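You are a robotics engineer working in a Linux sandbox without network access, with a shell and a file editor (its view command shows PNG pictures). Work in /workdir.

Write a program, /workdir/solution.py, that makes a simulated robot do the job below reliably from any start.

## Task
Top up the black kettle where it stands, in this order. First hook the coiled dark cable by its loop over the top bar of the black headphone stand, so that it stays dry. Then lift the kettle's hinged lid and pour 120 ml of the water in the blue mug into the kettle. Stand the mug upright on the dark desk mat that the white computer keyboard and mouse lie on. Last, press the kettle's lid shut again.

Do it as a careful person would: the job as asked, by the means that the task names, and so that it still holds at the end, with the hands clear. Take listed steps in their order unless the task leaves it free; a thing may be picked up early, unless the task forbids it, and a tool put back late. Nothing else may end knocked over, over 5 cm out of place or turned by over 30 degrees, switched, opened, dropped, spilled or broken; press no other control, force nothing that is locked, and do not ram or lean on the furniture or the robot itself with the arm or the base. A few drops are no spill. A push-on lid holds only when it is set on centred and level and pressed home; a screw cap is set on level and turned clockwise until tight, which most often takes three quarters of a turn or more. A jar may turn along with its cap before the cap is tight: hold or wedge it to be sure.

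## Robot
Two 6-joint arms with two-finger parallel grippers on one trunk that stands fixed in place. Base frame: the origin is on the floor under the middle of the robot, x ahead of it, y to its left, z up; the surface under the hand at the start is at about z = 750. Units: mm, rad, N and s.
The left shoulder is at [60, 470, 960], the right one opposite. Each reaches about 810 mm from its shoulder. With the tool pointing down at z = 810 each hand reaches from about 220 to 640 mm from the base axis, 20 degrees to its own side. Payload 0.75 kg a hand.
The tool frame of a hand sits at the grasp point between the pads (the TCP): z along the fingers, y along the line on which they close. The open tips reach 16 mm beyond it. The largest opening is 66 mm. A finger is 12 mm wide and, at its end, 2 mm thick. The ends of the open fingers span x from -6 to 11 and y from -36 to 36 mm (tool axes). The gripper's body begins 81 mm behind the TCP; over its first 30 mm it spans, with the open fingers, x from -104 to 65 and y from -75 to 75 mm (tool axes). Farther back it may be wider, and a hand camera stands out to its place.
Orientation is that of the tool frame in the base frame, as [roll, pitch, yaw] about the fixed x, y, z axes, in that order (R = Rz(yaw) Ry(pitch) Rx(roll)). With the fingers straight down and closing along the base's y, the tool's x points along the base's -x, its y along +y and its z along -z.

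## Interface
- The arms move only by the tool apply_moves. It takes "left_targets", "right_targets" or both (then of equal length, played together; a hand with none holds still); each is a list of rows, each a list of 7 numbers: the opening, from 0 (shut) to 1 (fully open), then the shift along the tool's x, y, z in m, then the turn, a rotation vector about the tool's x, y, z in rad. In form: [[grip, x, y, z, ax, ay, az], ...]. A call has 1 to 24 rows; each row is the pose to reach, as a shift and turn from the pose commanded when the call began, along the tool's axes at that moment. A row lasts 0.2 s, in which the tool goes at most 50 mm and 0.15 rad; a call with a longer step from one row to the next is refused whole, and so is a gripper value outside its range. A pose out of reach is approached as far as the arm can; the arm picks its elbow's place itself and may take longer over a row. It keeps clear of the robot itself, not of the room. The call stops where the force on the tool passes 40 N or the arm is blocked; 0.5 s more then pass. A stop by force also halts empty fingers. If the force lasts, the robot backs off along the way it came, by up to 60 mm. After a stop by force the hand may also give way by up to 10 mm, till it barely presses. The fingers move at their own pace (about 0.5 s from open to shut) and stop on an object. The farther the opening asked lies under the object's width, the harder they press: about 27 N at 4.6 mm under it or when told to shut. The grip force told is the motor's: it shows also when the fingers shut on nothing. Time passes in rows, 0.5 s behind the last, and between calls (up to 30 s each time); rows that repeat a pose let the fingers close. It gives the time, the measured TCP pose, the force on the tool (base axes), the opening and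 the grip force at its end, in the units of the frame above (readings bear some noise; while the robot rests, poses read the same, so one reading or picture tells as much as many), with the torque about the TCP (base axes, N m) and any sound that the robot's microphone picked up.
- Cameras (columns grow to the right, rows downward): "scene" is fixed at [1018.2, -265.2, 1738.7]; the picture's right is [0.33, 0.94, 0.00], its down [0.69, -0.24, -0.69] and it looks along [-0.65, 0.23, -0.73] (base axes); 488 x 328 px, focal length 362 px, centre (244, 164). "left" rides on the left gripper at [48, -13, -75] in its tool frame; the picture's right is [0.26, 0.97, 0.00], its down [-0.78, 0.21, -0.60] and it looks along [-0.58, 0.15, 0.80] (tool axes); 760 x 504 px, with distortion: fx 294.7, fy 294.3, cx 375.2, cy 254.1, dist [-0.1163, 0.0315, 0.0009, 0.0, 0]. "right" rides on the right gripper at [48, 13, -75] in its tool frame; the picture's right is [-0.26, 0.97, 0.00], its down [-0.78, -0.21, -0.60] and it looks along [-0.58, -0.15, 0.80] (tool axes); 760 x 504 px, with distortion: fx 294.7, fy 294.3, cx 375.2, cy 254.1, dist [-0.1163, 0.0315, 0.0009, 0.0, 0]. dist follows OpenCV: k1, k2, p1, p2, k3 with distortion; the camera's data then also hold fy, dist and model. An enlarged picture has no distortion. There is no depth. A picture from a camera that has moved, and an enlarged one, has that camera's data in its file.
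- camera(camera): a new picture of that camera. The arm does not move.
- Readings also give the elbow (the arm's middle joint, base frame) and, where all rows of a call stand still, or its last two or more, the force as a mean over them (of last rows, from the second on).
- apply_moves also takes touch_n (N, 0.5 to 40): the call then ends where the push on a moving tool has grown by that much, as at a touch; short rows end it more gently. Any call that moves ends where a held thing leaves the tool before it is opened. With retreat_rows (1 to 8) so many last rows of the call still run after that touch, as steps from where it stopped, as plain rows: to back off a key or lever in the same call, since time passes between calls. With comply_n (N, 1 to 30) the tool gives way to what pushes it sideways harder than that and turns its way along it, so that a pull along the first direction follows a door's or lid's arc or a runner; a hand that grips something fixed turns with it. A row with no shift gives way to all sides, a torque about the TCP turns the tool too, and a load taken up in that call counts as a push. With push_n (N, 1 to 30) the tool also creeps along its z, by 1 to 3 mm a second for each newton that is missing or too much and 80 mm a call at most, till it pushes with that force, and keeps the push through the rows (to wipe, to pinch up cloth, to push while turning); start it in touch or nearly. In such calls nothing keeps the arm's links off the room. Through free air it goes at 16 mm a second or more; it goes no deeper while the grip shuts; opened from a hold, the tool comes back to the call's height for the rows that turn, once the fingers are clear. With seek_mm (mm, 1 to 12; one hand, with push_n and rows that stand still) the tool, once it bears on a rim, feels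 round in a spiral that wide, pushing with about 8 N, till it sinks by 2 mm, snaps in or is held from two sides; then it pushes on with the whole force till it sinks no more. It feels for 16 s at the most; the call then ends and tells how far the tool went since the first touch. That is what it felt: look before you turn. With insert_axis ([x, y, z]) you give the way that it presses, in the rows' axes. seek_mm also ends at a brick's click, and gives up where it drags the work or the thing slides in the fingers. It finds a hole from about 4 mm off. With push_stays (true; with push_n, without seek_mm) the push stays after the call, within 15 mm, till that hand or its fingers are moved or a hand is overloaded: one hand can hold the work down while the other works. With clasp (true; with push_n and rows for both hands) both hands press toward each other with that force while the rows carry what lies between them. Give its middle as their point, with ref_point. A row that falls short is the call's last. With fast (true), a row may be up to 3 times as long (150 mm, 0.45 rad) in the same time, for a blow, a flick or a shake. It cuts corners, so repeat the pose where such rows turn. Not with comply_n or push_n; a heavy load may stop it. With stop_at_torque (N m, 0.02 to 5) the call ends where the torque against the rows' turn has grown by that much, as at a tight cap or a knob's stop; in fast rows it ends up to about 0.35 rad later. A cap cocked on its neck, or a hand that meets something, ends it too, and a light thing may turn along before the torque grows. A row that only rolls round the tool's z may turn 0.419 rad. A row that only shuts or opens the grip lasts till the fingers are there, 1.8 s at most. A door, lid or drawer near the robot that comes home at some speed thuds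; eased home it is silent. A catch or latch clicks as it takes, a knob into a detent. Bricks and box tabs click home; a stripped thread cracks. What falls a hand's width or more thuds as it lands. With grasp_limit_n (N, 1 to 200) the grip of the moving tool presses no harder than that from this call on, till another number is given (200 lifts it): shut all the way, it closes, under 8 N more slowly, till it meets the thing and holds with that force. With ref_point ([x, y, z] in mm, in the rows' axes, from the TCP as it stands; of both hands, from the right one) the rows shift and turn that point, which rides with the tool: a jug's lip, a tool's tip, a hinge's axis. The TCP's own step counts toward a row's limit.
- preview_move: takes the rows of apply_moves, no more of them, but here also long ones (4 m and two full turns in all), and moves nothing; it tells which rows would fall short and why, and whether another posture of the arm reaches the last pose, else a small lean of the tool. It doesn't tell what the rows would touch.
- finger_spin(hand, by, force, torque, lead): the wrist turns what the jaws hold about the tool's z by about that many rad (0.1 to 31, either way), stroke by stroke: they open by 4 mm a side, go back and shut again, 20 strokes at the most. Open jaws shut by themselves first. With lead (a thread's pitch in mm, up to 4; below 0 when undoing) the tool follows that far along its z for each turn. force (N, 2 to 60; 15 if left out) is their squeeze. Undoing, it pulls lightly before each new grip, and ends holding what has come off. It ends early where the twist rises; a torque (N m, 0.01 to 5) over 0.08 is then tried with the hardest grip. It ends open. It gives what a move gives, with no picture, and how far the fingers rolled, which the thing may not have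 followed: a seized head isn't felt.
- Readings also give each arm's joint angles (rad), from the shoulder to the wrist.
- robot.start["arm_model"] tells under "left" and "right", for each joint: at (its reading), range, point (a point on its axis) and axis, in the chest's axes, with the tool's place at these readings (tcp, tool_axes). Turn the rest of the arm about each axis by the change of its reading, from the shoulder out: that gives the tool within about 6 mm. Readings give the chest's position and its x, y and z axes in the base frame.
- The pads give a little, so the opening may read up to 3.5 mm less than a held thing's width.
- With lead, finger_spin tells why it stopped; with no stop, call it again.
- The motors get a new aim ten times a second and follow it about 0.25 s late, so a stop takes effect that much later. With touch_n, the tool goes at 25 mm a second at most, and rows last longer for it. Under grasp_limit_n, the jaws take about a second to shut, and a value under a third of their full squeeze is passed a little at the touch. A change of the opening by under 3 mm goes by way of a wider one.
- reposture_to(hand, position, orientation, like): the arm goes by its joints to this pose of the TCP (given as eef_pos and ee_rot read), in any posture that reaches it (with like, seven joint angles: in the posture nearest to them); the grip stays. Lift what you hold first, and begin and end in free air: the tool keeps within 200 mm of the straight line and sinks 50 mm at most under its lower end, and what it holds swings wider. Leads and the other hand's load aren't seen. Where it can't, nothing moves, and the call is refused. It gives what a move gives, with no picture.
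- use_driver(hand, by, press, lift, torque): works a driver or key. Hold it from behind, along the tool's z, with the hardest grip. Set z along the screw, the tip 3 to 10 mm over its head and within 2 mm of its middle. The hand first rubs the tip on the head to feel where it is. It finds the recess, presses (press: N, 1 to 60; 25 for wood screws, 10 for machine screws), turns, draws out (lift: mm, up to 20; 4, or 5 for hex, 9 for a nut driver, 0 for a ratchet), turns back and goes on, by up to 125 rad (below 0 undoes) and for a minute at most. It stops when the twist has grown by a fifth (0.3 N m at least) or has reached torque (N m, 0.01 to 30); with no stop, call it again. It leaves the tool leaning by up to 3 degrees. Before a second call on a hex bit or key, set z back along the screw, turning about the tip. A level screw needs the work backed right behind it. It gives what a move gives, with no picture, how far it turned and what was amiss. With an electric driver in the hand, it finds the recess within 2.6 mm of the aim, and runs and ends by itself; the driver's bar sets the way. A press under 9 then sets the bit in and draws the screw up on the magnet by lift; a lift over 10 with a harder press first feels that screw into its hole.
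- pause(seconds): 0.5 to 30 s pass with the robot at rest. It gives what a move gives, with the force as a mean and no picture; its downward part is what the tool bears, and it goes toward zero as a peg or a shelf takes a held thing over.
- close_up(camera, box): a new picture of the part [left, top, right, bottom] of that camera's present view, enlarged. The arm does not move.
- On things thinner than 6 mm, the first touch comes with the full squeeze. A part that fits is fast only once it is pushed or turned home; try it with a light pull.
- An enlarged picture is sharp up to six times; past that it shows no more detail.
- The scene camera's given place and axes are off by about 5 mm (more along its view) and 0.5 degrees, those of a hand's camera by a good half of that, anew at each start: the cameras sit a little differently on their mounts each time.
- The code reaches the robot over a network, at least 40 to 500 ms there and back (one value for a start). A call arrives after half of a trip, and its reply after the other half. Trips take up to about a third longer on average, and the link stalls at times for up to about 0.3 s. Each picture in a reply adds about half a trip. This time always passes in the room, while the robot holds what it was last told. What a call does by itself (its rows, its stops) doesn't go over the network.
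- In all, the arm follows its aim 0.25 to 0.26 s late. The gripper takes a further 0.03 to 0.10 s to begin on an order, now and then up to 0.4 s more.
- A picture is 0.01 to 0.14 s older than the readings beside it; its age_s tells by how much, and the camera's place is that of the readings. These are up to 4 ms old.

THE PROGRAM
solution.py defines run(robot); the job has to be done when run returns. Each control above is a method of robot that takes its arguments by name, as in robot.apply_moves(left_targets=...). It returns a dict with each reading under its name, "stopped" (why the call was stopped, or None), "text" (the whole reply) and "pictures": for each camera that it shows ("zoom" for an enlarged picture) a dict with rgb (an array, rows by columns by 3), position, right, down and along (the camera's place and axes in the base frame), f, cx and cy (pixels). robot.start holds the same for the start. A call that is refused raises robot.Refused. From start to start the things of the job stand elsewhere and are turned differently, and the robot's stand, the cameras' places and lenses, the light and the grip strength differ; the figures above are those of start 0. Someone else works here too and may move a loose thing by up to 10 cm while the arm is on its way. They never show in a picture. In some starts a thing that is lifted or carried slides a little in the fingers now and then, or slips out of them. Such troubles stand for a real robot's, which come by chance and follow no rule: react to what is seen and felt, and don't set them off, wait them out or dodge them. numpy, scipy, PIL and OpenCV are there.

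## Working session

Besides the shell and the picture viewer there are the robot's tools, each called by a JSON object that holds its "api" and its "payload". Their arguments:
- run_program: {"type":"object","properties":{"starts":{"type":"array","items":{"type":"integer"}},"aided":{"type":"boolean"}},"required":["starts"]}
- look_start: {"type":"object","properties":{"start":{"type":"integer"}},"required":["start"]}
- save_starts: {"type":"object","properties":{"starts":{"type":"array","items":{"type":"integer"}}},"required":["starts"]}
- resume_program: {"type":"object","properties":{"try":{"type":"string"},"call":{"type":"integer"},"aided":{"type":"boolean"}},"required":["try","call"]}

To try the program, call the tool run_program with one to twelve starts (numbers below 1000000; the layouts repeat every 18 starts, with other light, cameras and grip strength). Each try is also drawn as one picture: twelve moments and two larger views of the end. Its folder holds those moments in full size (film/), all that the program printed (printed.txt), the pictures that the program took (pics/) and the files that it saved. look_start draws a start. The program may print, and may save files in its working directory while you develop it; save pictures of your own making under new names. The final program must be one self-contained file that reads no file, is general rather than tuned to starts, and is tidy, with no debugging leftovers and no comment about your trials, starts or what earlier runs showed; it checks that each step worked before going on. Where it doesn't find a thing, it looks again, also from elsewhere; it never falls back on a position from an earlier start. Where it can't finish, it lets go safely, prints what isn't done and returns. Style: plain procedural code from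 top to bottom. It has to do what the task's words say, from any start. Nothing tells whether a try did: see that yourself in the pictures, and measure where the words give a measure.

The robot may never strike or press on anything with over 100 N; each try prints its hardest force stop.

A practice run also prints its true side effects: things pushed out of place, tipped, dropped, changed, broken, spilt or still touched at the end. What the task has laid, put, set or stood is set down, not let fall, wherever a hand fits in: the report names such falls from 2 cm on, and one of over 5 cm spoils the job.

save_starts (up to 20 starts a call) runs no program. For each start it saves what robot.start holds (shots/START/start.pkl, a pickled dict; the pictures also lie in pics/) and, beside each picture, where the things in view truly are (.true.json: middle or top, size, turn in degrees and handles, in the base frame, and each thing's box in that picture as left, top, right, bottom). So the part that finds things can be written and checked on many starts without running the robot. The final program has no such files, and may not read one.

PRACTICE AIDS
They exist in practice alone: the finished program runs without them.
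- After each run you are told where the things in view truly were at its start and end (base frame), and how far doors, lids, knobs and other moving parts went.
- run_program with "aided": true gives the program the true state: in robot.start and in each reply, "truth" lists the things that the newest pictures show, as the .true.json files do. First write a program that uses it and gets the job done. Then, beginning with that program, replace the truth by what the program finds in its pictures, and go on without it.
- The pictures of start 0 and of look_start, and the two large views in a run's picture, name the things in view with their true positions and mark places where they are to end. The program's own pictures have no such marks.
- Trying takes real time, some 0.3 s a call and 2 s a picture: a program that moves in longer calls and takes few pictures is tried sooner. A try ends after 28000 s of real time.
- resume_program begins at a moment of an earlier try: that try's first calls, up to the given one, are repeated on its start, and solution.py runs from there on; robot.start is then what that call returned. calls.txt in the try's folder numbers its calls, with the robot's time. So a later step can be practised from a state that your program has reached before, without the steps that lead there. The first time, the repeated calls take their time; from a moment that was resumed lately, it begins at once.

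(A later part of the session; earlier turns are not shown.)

```bash
cd /workdir/dev; cat p3_things.py p4_plan.py
```

```text
# ---------------------------------------------------------------- shapes of the things
# Each has its origin on the desk under its axis. Its x points to the kettle's or the mug's handle, to the
# tip of the stand's bar or to the cable's plugs.

def spaced(corners, step):
    """Points along a polyline and its directions there."""
    corners = np.array(corners, float)
    length = np.r_[0, np.cumsum(np.linalg.norm(np.diff(corners, axis=0), axis=1))]
    marks = (np.arange(int(length[-1] / step) + 1) + 0.5) * length[-1] / (int(length[-1] / step) + 1)
    ahead, behind = (np.column_stack([np.interp(marks + d, length, c) for c in corners.T]) for d in (0.3, -0.3))
    return (ahead + behind) / 2, unit(ahead - behind)


def arc(radius, z, first=0, last=360):
    return radius * heading(np.linspace(first, last, 61) * DEG) + z * Z


def make_shape(edges=(), rods=(), cones=(), circles=(), step=6.0):
    """edges: polylines; rods: (polyline, radius); cones: (x, lower z, its radius, upper z, its radius)."""
    lines = [spaced(edge, step) for edge in edges]
    tubes = [np.column_stack([*spaced(line, step)]) for line, _ in rods]
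    tubes = [np.column_stack([t, np.tile([radius, 0], (len(t), 1))]) for t, (_, radius) in zip(tubes, rods)]
    for x, z0, r0, z1, r1 in cones:
        if z1 - z0 > 25:
            at, way = spaced([(x, 0, z0), (x, 0, z1)], step)
            tubes.append(np.column_stack([at, way, np.interp(at[:, 2], (z0, z1), (r0, r1)), np.full(len(at), (r1 - r0) / (z1 - z0))]))
    points, tubes = np.vstack([p for p, _ in lines]), np.vstack(tubes + [np.zeros((0, 8))])
    extent = np.vstack([points, tubes[:, :3]])
    middle = (extent.min(0) + extent.max(0)) / 2
    return SimpleNamespace(
        points=points, ways=np.vstack([d for _, d in lines]), cones=cones, circles=circles, tubes=tubes,
        middle=middle, size=np.linalg.norm(extent - middle, axis=1).max() + 25,
        rods=[(np.array(a, float), np.array(b, float), r) for line, r in rods for a, b in zip(line, line[1:])])


MUG_RADIUS, MUG_HEIGHT, MUG_BORE, MUG_FLOOR = 39.0, 95.0, 35.0, 6.0
MUG = make_shape(
    edges=[arc(MUG_RADIUS - 1.2, MUG_HEIGHT - 0.4), arc(MUG_RADIUS - 1, 1)], cones=[(0, 0, MUG_RADIUS, MUG_HEIGHT - 1, MUG_RADIUS)],
    rods=[([(41, y, 76), (50, y, 80), (60, y, 76), (68, y, 66), (71, y, 54), (68, y, 40), (60, y, 27), (50, y, 20), (41, y, 16)], 4)
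          for y in (-3, 3)],
    circles=[(MUG_RADIUS - 1.2, MUG_HEIGHT)], step=4.0)

RIM, RIM_RADIUS, HINGE, KNOB, LID_OPEN = 196.0, 59.0, np.array([62.0, 0, 199]), np.array([-13.0, 0, 221]), 82 * DEG
SPOUT = [(-30, 51, RIM), (-46, 35, RIM), (-60, 19, RIM), (-72, 8, RIM), (-77, 0, RIM)]
KETTLE = make_shape(
    edges=[arc(RIM_RADIUS, RIM, -120, 120), SPOUT, SPOUT * np.array([1, -1, 1]), arc(77, 4)],
    cones=[(0, 0, 78, RIM - 2, RIM_RADIUS), (-45, 170, 20, RIM - 2, 30)],
    rods=[([(66, 0, 174), (100, 0, 173), (117, 0, 166), (126, 0, 150), (129, 0, 70), (122, 0, 52), (105, 0, 43), (78, 0, 42)], 11.5),
          ([(40, -69, 22), (55, -95, 22)], 8)],
    circles=[(RIM_RADIUS, RIM), (77, 4)])
LID = make_shape(
    edges=[arc(57.5, 200, -133, 133), [(-39, -41, 200), (-39, 41, 200)], arc(11, KNOB[2]) + KNOB[0] * X],
    cones=[(9, 198, 48, 204, 46), (KNOB[0], 205, 5, 225, 11)], step=4.0)

BAR, BAR_RADIUS, POST, BEND, TIP = 262.0, 8.0, -36.0, 52.0, np.array([66.0, 0, 272])
STAND = make_shape(
    edges=[arc(65, 8)], cones=[(0, 0, 65, 8, 65)], circles=[(65, 8)],
    rods=[([(POST, 0, 12), (POST, 0, BAR - 8)], 6.5), ([(POST + 4, 0, BAR), (BEND, 0, BAR), TIP], BAR_RADIUS)], step=5.0)

COIL, COIL_HALF, COIL_Z = 29.5, 5.0, 6.0
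CABLE = make_shape(
    edges=[[(53, y, 6), (85, y, 5)] for y in (17.5, 6.5, -8.5, -15.5)] + [[(86, 7, 5), (86, 17, 5)], [(86, -9, 5), (86, -15, 5)]],
    rods=[([tuple(p) for p in arc(COIL, COIL_Z)[::3]], COIL_HALF), ([(36, 15, 4), (42, 12, 4), (52, 12, 4)], 1.3),
          ([(35, -15, 4), (42, -12, 4), (52, -12, 4)], 1.3)],
    circles=[(COIL - COIL_HALF, COIL_Z), (COIL + COIL_HALF, COIL_Z)], step=3.0)
SHAPES = {"kettle": KETTLE, "mug": MUG, "stand": STAND, "cable": CABLE, "lid": LID}


def lid_pose(kettle, angle):
    return kettle @ shift(HINGE) @ turn(Y, angle) @ shift(-HINGE)


def distance_to(shape, points):
    """Signed distance of points, in a shape's own axes, from its solids."""
    nearest = np.full(points.shape[:-1], 1e4)
    for x, z0, r0, z1, r1 in shape.cones:
        z = points[..., 2]
        side = np.hypot(points[..., 0] - x, points[..., 1]) - np.interp(z, (z0, z1), (r0, r1))
        end = np.maximum(z0 - z, z - z1)
        nearest = np.minimum(nearest, np.where((side > 0) & (end > 0), np.hypot(side, end), np.maximum(side, end)))
    for a, b, radius in shape.rods:
        along = np.clip((points - a) @ (b - a) / ((b - a) @ (b - a)), 0, 1)
        nearest = np.minimum(nearest, np.linalg.norm(points - a - along[..., None] * (b - a), axis=-1) - radius)
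    return nearest


def behind_cones(shape, points, eye):
    """Whether a shape's thick parts hide points from an eye, all in its own axes."""
    steps = np.array([3, 6, 10, 15, 22, 30, 45, 60, 80, 100, 125, 150, 180, 220, 260, 300, 350.0])
    steps = np.minimum(steps, np.linalg.norm(eye - points, axis=1)[:, None])
    along = points[:, None] + steps[..., None] * unit(eye - points)[:, None]
    return (distance_to(SimpleNamespace(cones=shape.cones, rods=()), along) < -1.0).any(1)


def behind_fingers(view, points):
    if view.camera == "scene":
        return np.zeros(len(points), bool)
    local, eye = placed(inverse(view.tool), points), placed(inverse(view.tool), view.pose[None, :3, 3])[0]
    hidden = np.zeros(len(points), bool)
    for side in (-1, 1):
        half = view.width / 2
        faces = np.array([[0, -side, -0.075, 1.2 + half], [0, side, 0.39, -8.2 - half], [0, side, 0, -27 - half], [0, 0, 1, -17],
                          [-1, 0, 0.33, -10.3], [1, 0, 0.47, -15.5], [1, 0, 0, -37], [0, 0, -1, -72]])
        start, slope = faces[:, :3] @ eye + faces[:, 3] - 2.0, (local - eye) @ faces[:, :3].T
        cross = -start / np.where(np.abs(slope) < 1e-9, 1e-9, slope)
        hidden |= np.where(slope < 0, cross, 0).max(1) < np.where(slope >= 0, cross, 1).min(1).clip(max=1)
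    return hidden


def outline(shape, eye):
    """Points and directions of the edges that a shape shows to an eye, in its own axes."""
    at, way, radius, slope = shape.tubes[:, :3], shape.tubes[:, 3:6], shape.tubes[:, 6], shape.tubes[:, 7]
    height = ((eye - at) * way).sum(1)
    toward = eye - at - height[:, None] * way
    cosine = (radius + slope * height) / np.maximum(np.linalg.norm(toward, axis=1), 1e-6)
    keep = (np.abs(cosine) < 0.95) & (np.abs(height) < 8 * np.linalg.norm(toward, axis=1))
    points, ways = [shape.points], [shape.ways]
    for side in (-1, 1):
        sine = side * np.sqrt(1 - np.minimum(cosine ** 2, 1))
        out = cosine[:, None] * unit(toward) + sine[:, None] * np.cross(way, unit(toward))
        points.append((at + radius[:, None] * out)[keep])
        ways.append((way + slope[:, None] * out)[keep])
    points, ways = np.vstack(points), np.vstack(ways)
    shown = ~behind_cones(shape, points, eye)
    return points[shown], ways[shown]


def visible_outline(view, shape, pose, blockers=()):
    """The outline's points in view: in the shape's axes, as pixels, and the edge's normal there."""
    eye = view.pose[None, :3, 3]
    points, ways = outline(shape, placed(inverse(pose), eye)[0])
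    base = placed(pose, points)
    pixels, seen = project(view, base)
    seen &= ~behind_fingers(view, base)
    for other, at in blockers:
        seen &= ~behind_cones(other, placed(inverse(at), base), placed(inverse(at), eye)[0])
    along = unit(project(view, placed(pose, points + 0.5 * ways))[0] - pixels)
    return points[seen], pixels[seen], along[seen][:, ::-1] * [-1, 1]


# ---------------------------------------------------------------- finding the things

def tensor(rgb, sigma):
    """Strength and doubled direction of the colour edges of a picture."""
    shade = blur(np.log(rgb.astype(np.float32) + 8), sigma)
    gx, gy = (cv2.Sobel(shade, cv2.CV_32F, *order, scale=1 / 8) for order in ((1, 0), (0, 1)))
    return np.dstack([(gx * gx + gy * gy).mean(-1), (gx * gx - gy * gy).mean(-1), (2 * gx * gy).mean(-1)])


def edges_of(view):
    if "edges" not in view.cache:
        view.cache["edges"] = tensor(view.rgb, 0.9)
    return view.cache["edges"]


def lined_up(edges, normals):
    """From -1 to 1: how well clear edges have these normals."""
    nx, ny = normals[..., 0], normals[..., 1]
    return (edges[..., 1] * (nx * nx - ny * ny) + edges[..., 2] * 2 * nx * ny) / (edges[..., 0] + 0.014 ** 2)


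def support(views, parts, blockers=(), slack=1.0):
    """Share of the outlines of (shape, pose) parts that the views show as edges, give or take `slack` mm."""
    total, count = 0.0, 0
    for view, (shape, pose) in product(views, parts):
        points, pixels, normals = visible_outline(view, shape, pose, blockers)
        if len(points):
            size = slack * view.f / np.linalg.norm(placed(pose, points) - view.pose[:3, 3], axis=1)
            across = pixels[:, None] + (size[:, None] * np.linspace(-1, 1, 5))[..., None] * normals[:, None]
            total += (np.maximum(lined_up(sample(edges_of(view), across), normals[:, None]), 0) ** 3).max(1).sum()
            count += len(points)
    return total / (count + 30)


def edge_matches(view, shape, pose, reach, blockers):
    """Outline points with the likeliest edge within `reach` mm: points, edge pixels, normals, mm for a pixel."""
    points, pixels, normals = visible_outline(view, shape, pose, blockers)
    if not len(points):
        return points, pixels, normals, np.zeros(0)
    size = np.linalg.norm(placed(pose, points) - view.pose[:3, 3], axis=1) / view.f
    steps = np.linspace(-1, 1, 2 * int(np.clip(reach / np.median(size), 4, 40)) + 1)
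    offsets = np.maximum(reach / size, 2.5)[:, None] * steps
    edges = sample(edges_of(view), pixels[:, None] + offsets[..., None] * normals[:, None])
    strength = np.sqrt(edges[..., 0])
    worth = np.maximum(lined_up(edges, normals[:, None]), 0) ** 3 * strength ** 0.4 * np.exp(-steps ** 2)
    worth[:, 1:-1] *= (strength[:, 1:-1] >= strength[:, :-2]) & (strength[:, 1:-1] >= strength[:, 2:])
    rows, best = np.arange(len(points)), worth[:, 1:-1].argmax(1) + 1
    fine = peak_offset(strength[rows, best - 1], strength[rows, best], strength[rows, best + 1]).clip(-1, 1)
    found = pixels + (offsets[rows, best] + fine * (offsets[:, 1] - offsets[:, 0]))[:, None] * normals
    keep = worth[rows, best] > 0.015
    return points[keep], found[keep], normals[keep], size[keep]


GLAZE = 37.7   # radius of the line on the rim where the white inside meets the blue outside


def mug_edges(eye):
    """Edges of the mug's blue that an eye sees, in its own axes: points, directions, and the ways out of the blue."""
    out = heading(np.arange(0, 360, 3) * DEG)
    edges = [(GLAZE * out + (MUG_HEIGHT - 0.3) * Z, np.cross(Z, out), Z - out)] * int(eye[2] > MUG_HEIGHT + 15)
    far = np.hypot(*eye[:2])
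    if far > 1.5 * MUG_RADIUS:
        front = out[out @ eye > 1.2 * MUG_RADIUS]
        edges.append(((MUG_RADIUS - 0.6) * front + 1.0 * Z, np.cross(Z, front), front - Z))
        heights = np.arange(8, MUG_HEIGHT - 6, 2.0)[:, None]
        for side in heading(np.arctan2(eye[1], eye[0]) + np.array([-1, 1]) * np.arccos(MUG_RADIUS / far)):
            edges.append((MUG_RADIUS * side + heights * Z, np.ones_like(heights) * Z, np.ones_like(heights) * side))
    return [np.vstack([edge[k] for edge in edges] + [np.zeros((0, 3))]) for k in range(3)]


def blue_of(view):
    if "blue" not in view.cache:
        colour = blur(view.rgb, 0.8) + 12
        view.cache["blue"] = np.log(colour[..., 2] / colour[..., 0])
    return view.cache["blue"]


def blue_matches(view, shape, pose, reach, blockers):
    """Like edge_matches, for the borders of the mug's blue."""
    points, ways, outward = mug_edges(placed(inverse(pose), view.pose[None, :3, 3])[0])
    pixels, seen = project(view, placed(pose, points))
    normals = unit(project(view, placed(pose, points + 0.5 * ways))[0] - pixels)[:, ::-1] * [-1, 1]
    normals *= np.sign((normals * (project(view, placed(pose, points + 0.5 * outward))[0] - pixels)).sum(1, keepdims=True))
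    size = np.linalg.norm(placed(pose, points) - view.pose[:3, 3], axis=1) / view.f
    steps = np.linspace(-1, 1, 121)
    offsets = np.maximum(reach / size, 5)[:, None] * steps
    across = pixels[:, None] + offsets[..., None] * normals[:, None]
    inside, outside = (sample(blue_of(view), across + d * normals[:, None]) for d in (-1.5, 1.5))
    fall = (inside - outside) * (inside > 0.03)
    rows, best = np.arange(len(points)), (fall * np.exp(-0.7 * steps ** 2)).argmax(1)
    keep = seen & (fall[rows, best] > 0.12)
    return points[keep], across[rows, best][keep], normals[keep], size[keep]


def fit_outline(views, parts_at, spread, reaches, blockers=(), matcher=edge_matches):
    """The unknowns x for which the (shape, pose) parts of parts_at(x) lie on the views' edges."""
    x = np.zeros(len(spread))
    for reach in reaches:
        found = [(view, k, *matcher(view, shape, pose, reach, blockers))
                 for view, (k, (shape, pose)) in product(views, enumerate(parts_at(x)))]

        def errors(x):
            parts = parts_at(x)
            return np.concatenate([((project(view, placed(parts[k][1], points))[0] - pixels) * normals).sum(1) * size / 2
                                   for view, k, points, pixels, normals, size in found])
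        x = least_squares(errors, x, spread, reach / 8, 3)
    return x


def parts_of(w, name, pose):
    parts = [(SHAPES[name], pose)]
    return parts + [(LID, lid_pose(pose, w.lid))] if name == "kettle" else parts


def blockers_for(w, name):
    return [(SHAPES[other], pose) for other, pose in w.things.items() if other != name and other in ("kettle", "mug")]


def fit_standing(w, name, views, pose, reaches):
    """Fits the place and turn of a thing that stands on the desk."""
    def moved(x):
        return shift(x[0], x[1], 0) @ pose @ turn(Z, x[2])
    x = fit_outline(views, lambda x: parts_of(w, name, moved(x)), [20, 20, 0.4], reaches, blockers_for(w, name))
    return moved(x)


def circle_votes(views, circles, grid):
    """For each point of a desk grid, how clearly the views show level circles around it."""
    votes = 0
    for radius, z in circles:
        span = np.arange(-int(radius / CELL) - 4, int(radius / CELL) + 5) * CELL
        dy, dx = np.meshgrid(span, span, indexing="ij")
        band = np.exp(-0.5 * ((np.hypot(dx, dy) - radius) / 2.0) ** 2) / (dx ** 2 + dy ** 2 + 1)
        field, cover = 0, 0
        for view in views:
            pixels, seen = project(view, grid + z * Z)
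            if seen.any():
                edges = tensor(sample(view.rgb, pixels), 0.7)
                seen = ndimage.minimum_filter(seen, 5)
                field = field + edges[..., 1:] * (seen / (edges[..., 0] + 0.02 ** 2))[..., None]
                cover = cover + seen
        if np.any(cover):
            total = (band * (dx ** 2 + dy ** 2)).sum()
            votes = votes + (cv2.filter2D(field[..., 0], -1, band * (dx ** 2 - dy ** 2) / total)
                             + cv2.filter2D(field[..., 1], -1, band * 2 * dx * dy / total)) / np.sqrt(blur(cover, radius / CELL / 2) + 1)
    return votes + np.zeros(grid.shape[:2])


def blueness(views, pose):
    """Share of the mug's side that shows blue, in the view where it is greatest."""
    best = 0.0
    for view in views:
        facing = np.arctan2(*(view.pose[:3, 3] - pose[:3, 3])[1::-1])
        side = pose[:3, 3] + np.vstack([MUG_RADIUS * heading(facing + np.linspace(-0.7, 0.7, 5)) + z * Z for z in (30, 50, 70)])
        pixels, seen = project(view, side)
        colour = sample(view.rgb, pixels).astype(float)
        best = max(best, np.mean(seen & (colour[:, 2] > 1.3 * colour[:, 0] + 3)))
    return best


def search(w, name, views, near=None, within=140):
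    """The likeliest pose of a standing thing in the views and its support; near: only around this point."""
    grid = PLAN[60:320, 100:-100]
    if near is not None:
        i, j = ((near - PLAN[0, 0])[:2] / CELL).astype(int)
        cells = int((within + 90) / CELL)
        grid = PLAN[max(i - cells, 0):i + cells, max(j - cells, 0):j + cells]
    votes = circle_votes(views, SHAPES[name].circles, grid)
    peaks = (votes == ndimage.maximum_filter(votes, 9)) & (votes > 0)
    if near is not None:
        peaks &= np.linalg.norm((grid - near)[..., :2], axis=-1) < within
    spots = grid[peaks][np.argsort(-votes[peaks])]
    if name == "mug":
        spots = [spot for spot in spots[:12] if blueness(views, shift(spot)) > 0.3]
    blockers, best = blockers_for(w, name), (None, 0.0)
    for spot in spots[:3]:
        seeing = [view for view in views if project(view, spot + np.outer([0, 100, 200], Z))[1].any()]
        seeing = sorted(seeing, key=lambda view: np.linalg.norm(view.pose[:3, 3] - spot) / view.f)[:8]
        turns = shift(spot) @ turn(Z, np.arange(0, 360, 8) * DEG)
        worth = np.array([support(seeing, parts_of(w, name, pose), blockers, 4) for pose in turns])
        tops = np.flatnonzero(worth == ndimage.maximum_filter(worth, 5, mode="wrap"))
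        for k in tops[np.argsort(-worth[tops])][:2]:
            pose = fit_standing(w, name, seeing, turns[k], (7, 4, 2.5))
            best = max(best, (pose, support(seeing, parts_of(w, name, pose), blockers, 1.5)), key=lambda b: b[1])
        if best[1] > 0.6:
            break
    return best


# ---------------------------------------------------------------- keeping clear
# Arms and what they hold are sets of balls: rows of x, y, z and radius.

FINGER = np.array([(x, 1.2 - 0.075 * z + r, z, r) for z in (14, 9, 2, -8, -21, -37, -56) for r in [3.5 - 0.157 * z]
                   for x in np.linspace(0.33 * z - 10.3 + r, 15.5 - 0.47 * z - r, 3)])
PALM = np.array([(x, y, -83, 16) for x in (-11, 16) for y in (-61, -37, -12, 12, 37, 61)]
                + [(50, y, -80, 19) for y in (-18, 18)] + [(-5, 0, z, 41) for z in (-120, -160, -200)]
                + [(-85, y, z, 27) for y in (-10, 10) for z in (-108, -128)] + [(-50, 0, -135, 28)], float)
LOADS = {"mug": np.array([(0, 0, z, 40) for z in (35, 55, 68)] + [(*p, 9) for p in spaced(arc(32, 88), 16)[0]]
                         + [(*p, 9) for p in spaced(arc(32, 8), 16)[0]] + [(*a, 8) for a, _, _ in MUG.rods]),
         "cable": np.array([(*p, 6) for p in spaced(arc(COIL, COIL_Z), 9)[0]]
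                           + [(x, y, 6, 7) for x in (44, 56, 68, 80) for y in (-12, 12)])}
PLATFORM = np.array([182, 842])   # the front and the top of the robot's stand


def finger_balls(width):
    one = FINGER + [0, width / 2, 0, 0]
    return np.vstack([one, one * [1, -1, 1, 1]])


def carried(pose, balls):
    at = placed(pose, balls[:, :3])
    return np.concatenate([at, np.broadcast_to(balls[:, 3:], at.shape[:-1] + (1,))], -1)


def arm_balls(arm, q):
    """Balls of the hand's body, the forearm and the upper arm."""
    shoulder, elbow, _, tool = links(arm, q)
    return np.concatenate([carried(tool, PALM), carried(elbow, np.array([(0, 0, z, 38.0) for z in range(0, 300, 45)])),
                           carried(shoulder, np.array([(0, 0, z, 42.0) for z in (170, 235)]))], -2)


def obstacles(w, lid=None):
    """The things in the room by name, as (shape, pose)."""
    held = [arm.load.name for arm in w.arms.values() if arm.load]
    found = {name: (SHAPES[name], pose) for name, pose in w.things.items() if name not in held}
    if "kettle" in found:
        found["lid"] = (LID, lid_pose(w.things["kettle"], w.lid if lid is None else lid))
    return found


def room_left(w, arm, balls, skip=()):
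    """Least distance, over the last but one axis, of balls from everything that isn't skipped."""
    at, radius = balls[..., :3], balls[..., 3]
    over = np.stack([at[..., 0] - PLATFORM[0], at[..., 2] - PLATFORM[1]], -1)
    free = np.minimum(np.linalg.norm(over.clip(min=0), axis=-1), np.hypot(at[..., 0] + 60, at[..., 1]) - 90)
    if "desk" not in skip:
        free = np.minimum(free, at[..., 2] - DESK)
    if w.mat is not None:
        free = np.minimum(free, np.maximum(w.mat.free - (at - w.mat.edge) @ w.mat.inward, at[..., 2] - DESK - 45))
    for other in w.arms.values():
        free = np.minimum(free, np.linalg.norm(at - other.shoulder + 30 * Z, axis=-1) - 85)
        if other is not arm:
            middle = placed(tool_now(other), np.array([[0, 0, -30.0], [-20, 0, -120]]))
            free = np.minimum(free, (np.linalg.norm(at[..., None, :] - middle, axis=-1) - [75, 110]).min(-1))
    for name, (shape, pose) in obstacles(w).items():
        if name not in skip:
            local = placed(inverse(pose), at)
            near = np.linalg.norm(local - shape.middle, axis=-1) < shape.size + radius + 50
            free[near] = np.minimum(free[near], distance_to(shape, local[near]))
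    return np.minimum((free - radius).min(-1), 50)


def clearance(w, arm, q, width=None, touched=(), load=None, skip=()):
    """Room around the arm; the fingers and the load may meet what is `touched`, and nothing minds what is skipped."""
    tool, load = tool_at(arm, q), load or arm.load
    front = carried(tool, finger_balls(arm.opening if width is None else width))
    if load:
        front = np.concatenate([front, carried(tool @ load.pose, LOADS[load.name])], -2)
        skip = (*skip, load.name)
    return np.minimum(room_left(w, arm, front, (*touched, *skip)), room_left(w, arm, arm_balls(arm, q), skip))


def joint_path(arm, poses):
    """Joint angles along rows of poses, and the least room that each row leaves the joints (below 0: no way)."""
    q, room = joints_for(arm, poses)
    jump = np.abs(np.diff(q, axis=-2)).max((-1, -2))
    return q, np.where(jump < 1.0, room.min(-1), -1)


def tilt_of(pose):
    return np.arccos(np.clip(pose[..., 2, 2], -1, 1))


def mug_tilt(arm, q):
    if arm.load and arm.load.name == "mug":
        return tilt_of(tool_at(arm, q) @ arm.load.pose)
    return np.zeros(q.shape[:-1])


def righted(mug, share=1.0):
    """The mug's pose with a share of its tilt taken out, turning about the middle of its rim."""
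    top = mug[:3, 3] + MUG_HEIGHT * mug[:3, 2]
    return shift(top) @ turn(unit(np.cross(mug[:3, 2], Z)), share * tilt_of(mug)) @ shift(-top) @ mug


def route(w, arm, goal, margin=25.0):
    """A joint path through free air to a goal: straight if that is clear, else by two random trees."""
    start = joints_now(arm)
    ends = np.array([start, goal])
    end_room, end_joints, end_tilt = clearance(w, arm, ends), joint_room(arm, ends), mug_tilt(arm, ends)

    def clear(path):
        away = np.abs(path[:, None] - ends).max(-1)
        return ((joint_room(arm, path) >= np.minimum(0, (end_joints - 0.01 + 0.1 * away).min(1))).all()
                and (mug_tilt(arm, path) <= np.maximum(12 * DEG, (end_tilt + 0.01 - 0.25 * away).max(1))).all()
                and (clearance(w, arm, path) >= np.minimum(margin, (end_room - 1 + 40 * away).min(1))).all())
    if clear(joint_line(start, goal)):
        return joint_line(start, goal)
    random, trees = np.random.default_rng(0), [[(start, None)], [(goal, None)]]

    def nearest(tree, q):
        return min(tree, key=lambda node: np.abs((node[0] - q) * [3, 3, 2, 1, 1, 0.5]).sum())
    for count in range(1500):
        ours, theirs = trees[count % 2], trees[1 - count % 2]
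        aim = start + random.random() * (goal - start) + random.normal(size=6) * [0.4, 0.5, 0.5, 0.6, 0.6, 0.6]
        node = nearest(ours, aim)
        q = node[0] + (aim - node[0]) * min(1, random.uniform(0.1, 0.6) / np.abs(aim - node[0]).max())
        if mug_tilt(arm, q) > 8 * DEG:
            mug = tool_at(arm, q) @ arm.load.pose
            q = joints_for(arm, righted(mug, random.uniform(0.2, 1)) @ inverse(arm.load.pose))[0]
        if not clear(joint_line(node[0], q)):
            continue
        ours.append((q, node))
        meeting = nearest(theirs, q)
        if clear(joint_line(q, meeting[0])):
            way = []
            for node in (ours[-1], meeting)[::1 - 2 * (count % 2)]:
                way.reverse()
                while node:
                    way.append(node[0])
                    node = node[1]
            path, at = [], 0
            while at < len(way) - 1:
                ahead = next(k for k in range(len(way) - 1, at, -1) if k == at + 1 or clear(joint_line(way[at], way[k])))
                path.append(joint_line(way[at], way[ahead]))
                at = ahead
            return np.vstack(path)
    return None


def travel(w, arm, goal, pace=45.0):
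    """Goes through free air to a joint goal; tells whether it got there."""
    path = route(w, arm, goal)
    if path is None:
        path = route(w, arm, goal, 12.0)
    return path is not None and not follow(w, arm, path, pace)


def glide(w, arm, poses, pace=15.0, **options):
    """Takes the tool along straight lines through poses; tells why it didn't get there, if so."""
    poses = [tool_now(arm), *np.reshape(poses, (-1, 4, 4))]
    dense = np.vstack([between(a, b, int(max(np.multiply(gap(a, b), (0.2, 30)))) + 2)[1:] for a, b in zip(poses, poses[1:])])
    q, room = joints_for(arm, dense)
    if room.min() < -3.5 * DEG or np.abs(np.diff(np.vstack([joints_now(arm), q]), axis=0)).max() > 0.7:
        return "out of reach"
    return follow(w, arm, q, pace, **options)
```

```bash
cd /workdir/dev; cat p5_cable.py p6_lid.py p7_mug.py rec.py
```

```text
# ---------------------------------------------------------------- the cable

def grid(*axes):
    """All combinations of angles given in degrees."""
    return [part.ravel() * DEG for part in np.meshgrid(*axes, indexing="ij")]


def ranked(worth, count):
    """Indices of the best few that are possible at all."""
    best = np.argsort(-worth)[:count]
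    return best[np.isfinite(worth[best])]


def ease(room, enough):
    """A cost for too little room: 0 with enough of it, -1 with none, and impossible below that."""
    return np.where(room > 0, -(1 - np.minimum(room / enough, 1)) ** 2, -np.inf)


COIL_OPENING, COIL_RELEASE = 38.0, 22.0
THREAD = np.array([(98, 0, 288), (82, 0, 281), (66, 0, 272), (52, 0, 264), (34, 0, 262), (18, 0, 258)], float)


def cable_grasps():
    """Tool poses in the cable's axes with one finger inside the coil and the tips just over the desk."""
    around, tilt, flip = grid(np.arange(45, 316, 15), (-42, -35, -25, -12, 0, 12, 25, 35, 42), (0, 180))
    poses = (shift(COIL * heading(around)) @ turn(Z, around - np.pi / 2) @ turn(Y, np.pi + tilt) @ turn(Z, flip)
             @ shift(-1.5, 0, -11))
    lowest = placed(poses, np.array([[-5.0, 0, 16], [8, 0, 16]]))[..., 2].min(-1)
    return shift(0, 0, 1.0 - lowest) @ poses


def threadings(stand):
    """Rows of the cable's poses that take its loop over the tip of the bar, and the cost of each row."""
    face, spin, lean, skew = grid((-90, 90), np.arange(0, 360, 20), (0, 12, 24), (-24, -12, 0, 12, 24))
    facing = turn(Z, skew) @ turn(Y, face - lean) @ turn(Z, spin) @ shift(0, 0, -COIL_Z)
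    askew = np.hypot(lean - 12 * DEG, skew) / (30 * DEG)
    return stand @ shift(THREAD) @ facing[:, None], -0.5 * askew ** 2 - 0.1 * (1 + facing[:, 2, 0]) ** 2


def hangings(w, arm, holds, count):
    """For poses of the cable in the hand: the best worth of hanging it, and the tool's poses for that."""
    rows, liking = threadings(w.things["stand"])
    poses = rows @ inverse(holds)[:, None, None]
    leave = poses[:, :, -1:] @ shift(0, 0, np.array([-15.0, -35, -60]))
    q, room = joint_path(arm, np.concatenate([poses, leave], 2))
    worth = liking + ease(room, 15 * DEG)
    best = np.full(len(holds), -np.inf), np.zeros((len(holds), len(THREAD), 4, 4))
    for k, hold in enumerate(holds):
        tried = ranked(worth[k], count)
        if len(tried):
            way, load = q[k, tried], SimpleNamespace(name="cable", pose=hold)
            total = (worth[k, tried] + ease(clearance(w, arm, way, touched=["stand"], load=load).min(-1) - 5, 20)
                     + ease(clearance(w, arm, way[:, :len(THREAD)], 10, load=load).min(-1) - 1, 7)
                     + ease(room_left(w, arm, carried(tool_at(arm, way[:, len(THREAD) - 1:]), finger_balls(COIL_RELEASE)),
                                      ["cable"]).min(-1), 5))
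            best[0][k], best[1][k] = total.max(), poses[k, tried[total.argmax()]]
    return best


def plan_cable(w, arm):
    """The grasp, in the cable's axes, that is best for both taking it up and hanging it."""
    grasps = cable_grasps()
    q, room = joint_path(arm, shift(0, 0, np.array([0.0, 30, 70])) @ w.things["cable"] @ grasps[:, None])
    fingers = carried(tool_at(arm, q), finger_balls(COIL_OPENING))
    worth = (ease(room, 12 * DEG) + ease(room_left(w, arm, arm_balls(arm, q)).min(-1) - 4, 20)
             + ease(room_left(w, arm, fingers, ["cable", "desk"]).min(-1) - 3, 15))
    tried = ranked(worth, 150)
    if not len(tried):
        return None
    total = worth[tried] + hangings(w, arm, inverse(grasps[tried]), 40)[0]
    print(len(tried), np.isfinite(total).sum(), total.max(), worth[tried][total.argmax()])
    return grasps[tried[total.argmax()]] if np.isfinite(total.max()) else None


# ---------------------------------------------------------------- the lid

KNOB_OPENING = 48.0


def swings(w, arm, first, last):
    """The best way to take the knob from one angle of the lid to another: its worth and (around, tilt, tilt at the end)."""
    around, tilt, slip = grid(np.arange(0, 360, 15), np.arange(-60, 61, 12), np.arange(-60, 61, 15))
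    keep = np.abs(tilt + slip) < 65 * DEG
    choices = np.column_stack([around, tilt, tilt + slip])[keep]
    angles = np.linspace(first, last, 6)
    poses = knob_poses(w.things["kettle"], choices, angles)
    back = shift(0, 0, np.array([-25.0, -50]))
    q, room = joint_path(arm, np.concatenate([poses[:, :1] @ back[::-1], poses, poses[:, -1:] @ back], 1))
    askew = np.abs(np.sin(choices[:, 0]))
    worth = ease(room, 15 * DEG) - 0.25 * askew ** 2 - 0.3 * (choices[:, 1:] ** 2).sum(1) - 0.2 * slip[keep] ** 2
    tried = ranked(worth, 150)
    if not len(tried):
        return -np.inf, None
    total, known = worth[tried], w.lid
    for column, w.lid in enumerate(np.r_[first, first, angles, last, last]):
        total = (total + ease(clearance(w, arm, q[tried, column], KNOB_OPENING, touched=["lid"]) - 3, 15) / 4)
    w.lid = known
    return total.max(), choices[tried[total.argmax()]]


def knob_poses(kettle, choices, angles):
    """Tool poses that hold the knob at each angle of the lid, while it swivels between the pads."""
    share = (angles - angles[0]) / (angles[-1] - angles[0])
    tilt = choices[..., 1:2] + (choices[..., 2:] - choices[..., 1:2]) * share
    return lid_pose(kettle, angles) @ shift(KNOB) @ turn(Z, choices[..., :1]) @ turn(Y, np.pi + tilt) @ shift(-1.5, 0, -7)


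# ---------------------------------------------------------------- the mug

RIM_OPENING, RIM_DEPTH = 44.0, 28.0
POUR_TILTS = np.array([35, 47, 58, 68, 76]) * DEG
PAD = spaced([(-26.8, 0, -50), (-5, 0, 16), (8, 0, 16), (39, 0, -50)], 0.5)[0]


def rim_grasps(around, tilt, flip, depth=RIM_DEPTH):
    """Tool poses in the mug's axes that pinch its wall; the inner finger spans a chord of it."""
    slant = turn(Y, np.pi + tilt) @ turn(Z, flip)
    pad = placed(slant, PAD)
    lowest = pad[..., 2].min(-1)
    inside = np.ma.array(pad[..., 0], mask=pad[..., 2] > lowest[..., None] + depth)
    near, far = inside.min(-1), inside.max(-1)
    middle = (np.sqrt(MUG_BORE ** 2 - (far - near) ** 2 / 4) + MUG_RADIUS) / 2
    return turn(Z, around - np.pi / 2) @ shift(-(near + far) / 2, middle, MUG_HEIGHT - depth - lowest) @ slant


def pouring(kettle, choices, tilts):
    """The mug's poses as it tips; a choice is the bearing, the lip's angle from the handle and the lip's least height."""
    toward, lip, least = np.moveaxis(np.asarray(choices)[..., None], -2, 0)
    before = np.interp(tilts, np.array([0, 40, 80]) * DEG, (35, 16, 18))
    above = np.maximum(np.interp(tilts, np.array([0, 30, 45, 60, 80]) * DEG, (115, 88, 62, 44, 30)), least)
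    return (shift(placed(kettle, np.array([[-10, 0, RIM]]))[0]) @ turn(Z, toward) @ shift(-before, 0, above) @ turn(Y, tilts)
            @ shift(-MUG_BORE - 2, 0, -MUG_HEIGHT) @ turn(Z, -lip))


def pourings(w, arm, holds, count):
    """For poses of the mug in the hand: the best worth of pouring from it, and the choice for that."""
    toward, aside, least = grid(np.arange(0, 360, 10), np.arange(-60, 61, 15), np.array([30, 55, 80, 105]) / DEG)
    best = np.full(len(holds), -np.inf), np.zeros((len(holds), 3))
    for k, (hold, tool) in enumerate(zip(holds, inverse(holds))):
        choices = np.column_stack([toward, wrap(np.arctan2(tool[1, 3], tool[0, 3]) + np.pi + aside), least])
        q, room = joint_path(arm, pouring(w.things["kettle"], choices, POUR_TILTS) @ tool)
        worth = ease(room, 12 * DEG) - 0.2 * aside ** 2 - (least / 130) ** 2 + ease(np.abs(choices[:, 1]) - 30 * DEG, 20 * DEG)
        tried = ranked(worth, count)
        if len(tried):
            load = SimpleNamespace(name="mug", pose=hold)
            total = (worth[tried] + 1.5 * ease(clearance(w, arm, q[tried], 14, touched=["kettle"], load=load).min(-1) - 6, 25)
                     + ease(clearance(w, arm, q[tried], 14, load=load).min(-1) - 2, 10))
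            best[0][k], best[1][k] = total.max(), choices[tried[total.argmax()]]
    return best


def settings(w, arm, holds):
    """For poses of the mug in the hand: the best worth of standing it on the mat, and its pose there."""
    along = np.cross(Z, w.mat.inward)
    middle = w.mat.edge + w.mat.inward * min(w.mat.free / 2, 85)
    spots = middle + np.outer((arm.shoulder - middle) @ along + np.arange(-320, 161, 40), along)
    spots[:, 2] = DESK + MAT_THICKNESS
    rows = (shift(spots)[:, None] @ turn(Z, np.arange(0, 360, 15) * DEG)).reshape(-1, 4, 4)
    poses = rows @ inverse(holds)[:, None]
    q, room = joint_path(arm, np.stack([shift(0, 0, 70) @ poses, poses, shift(0, 0, 55) @ poses], 2))
    around = room_left(w, arm, carried(rows, LOADS["mug"]), ["desk", "mug"])
    worth = ease(room, 20 * DEG) + ease(around - 8, 25)
    best = np.full(len(holds), -np.inf), np.zeros((len(holds), 4, 4))
    for k in range(len(holds)):
        tried = ranked(worth[k], 25)
        if len(tried):
            total = worth[k, tried] + ease(room_left(w, arm, arm_balls(arm, q[k, tried]), ["mug"]).min(-1) - 8, 25)
            best[0][k], best[1][k] = total.max(), rows[tried[total.argmax()]]
    return best


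def plan_mug(w, arm, tilts=(35,)):
    """The grasp, in the mug's axes, that is best for taking it up, pouring and setting it down."""
    around, tilt, flip = grid(np.arange(40, 321, 20), tilts, (0, 180))
    grasps = rim_grasps(around, tilt * np.cos(flip), flip)
    q, room = joint_path(arm, shift(0, 0, np.array([0.0, 45, 90])) @ w.things["mug"] @ grasps[:, None])
    worth = ease(room, 12 * DEG) + ease(clearance(w, arm, q, RIM_OPENING, touched=["mug"]).min(-1) - 4, 20) - 0.2 * tilt ** 2
    tried = ranked(worth, 100)
    if not len(tried):
        return None
    total = worth[tried] + pourings(w, arm, inverse(grasps[tried]), 150)[0] + settings(w, arm, inverse(grasps[tried]))[0]
    print(len(tried), np.isfinite(total).sum(), total.max(), worth[tried][total.argmax()])
    return grasps[tried[total.argmax()]] if np.isfinite(total.max()) else None




# ======================= development only
import pickle, time, sys, traceback
np.set_printoptions(suppress=True, linewidth=200, precision=2)
class Recorder:
    def __init__(self, robot):
        self.robot, self.start, self.Refused, self.log = robot, robot.start, robot.Refused, []
        self.truth = {}
        self.keep('start', {}, robot.start)
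    def keep(self, name, kw, r):
        self.last = r
        for t in r.get('truth', []): self.truth[t['name'] + (' top' if 'top' in t else '')] = t
        self.log.append((name, kw, {k: v for k, v in r.items() if k not in ('pictures', 'scene', 'left', 'right', 'zoom')},
                         {c: {k: v for k, v in p.items() if k != 'rgb'} for c, p in r.get('pictures', {}).items()}))
    def __getattr__(self, name):
        def call(**kw):
            r = getattr(self.robot, name)(**kw)
            self.keep(name, kw, r)
            if r.get('stopped'): print('  STOP call', len(self.log) - 1, r['stopped'])
            for line in r['text'].split('\n'):
                if 'sound' in line or 'hear' in line: print('  SOUND call', len(self.log) - 1, line)
            return r
        return call
    def save(self):
        pickle.dump(self.log, open('log.pkl', 'wb'))
def dump_world(w, name):
    d = {k: v for k, v in vars(w).items() if k != 'robot'}
    for v in w.views: v.cache = {}
    pickle.dump(d, open(name, 'wb'))
def truth_pose(robot, name):
    key = {'cable': 'coiled cable', 'stand': 'headphone stand top', 'lid': 'kettle lid'}.get(name, name)
    t = robot.truth.get(key)
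    return {k: v for k, v in t.items() if k in ('centre', 'top', 'yaw', 'tilt', 'now', 'foot_top_z', 'pivot') or k not in ('name', 'size', 'box', 'handles', 'moves', 'axis', 'shut_open')} if t else None
def status(w, arm, label, *names):
    r = w.robot.last; h = arm.hand
    print(f'[{len(w.robot.log) - 1}]', label, 't', r.get('time'), 'tcp', tool_now(arm)[:3, 3], 'F', r.get(h + '_force'), 'T', r.get(h + '_wrist_torque'), 'w', arm.width, r.get(h + '_finger_force'), *[truth_pose(w.robot, n) for n in names])
def checkpoint(w, name):
    print('CHECKPOINT', name, 'call', len(w.robot.log) - 1)
    w.truth = w.robot.truth
    dump_world(w, name + '.pkl')
def restore(robot, path):
    w = SimpleNamespace(**pickle.load(open(path, 'rb'))); w.robot = robot
    robot.truth.update({k: v for k, v in w.truth.items() if k not in robot.truth})
    return w
def xyyaw(p): return np.array([p[0, 3], p[1, 3], np.arctan2(p[1, 0], p[0, 0]) / DEG])
```

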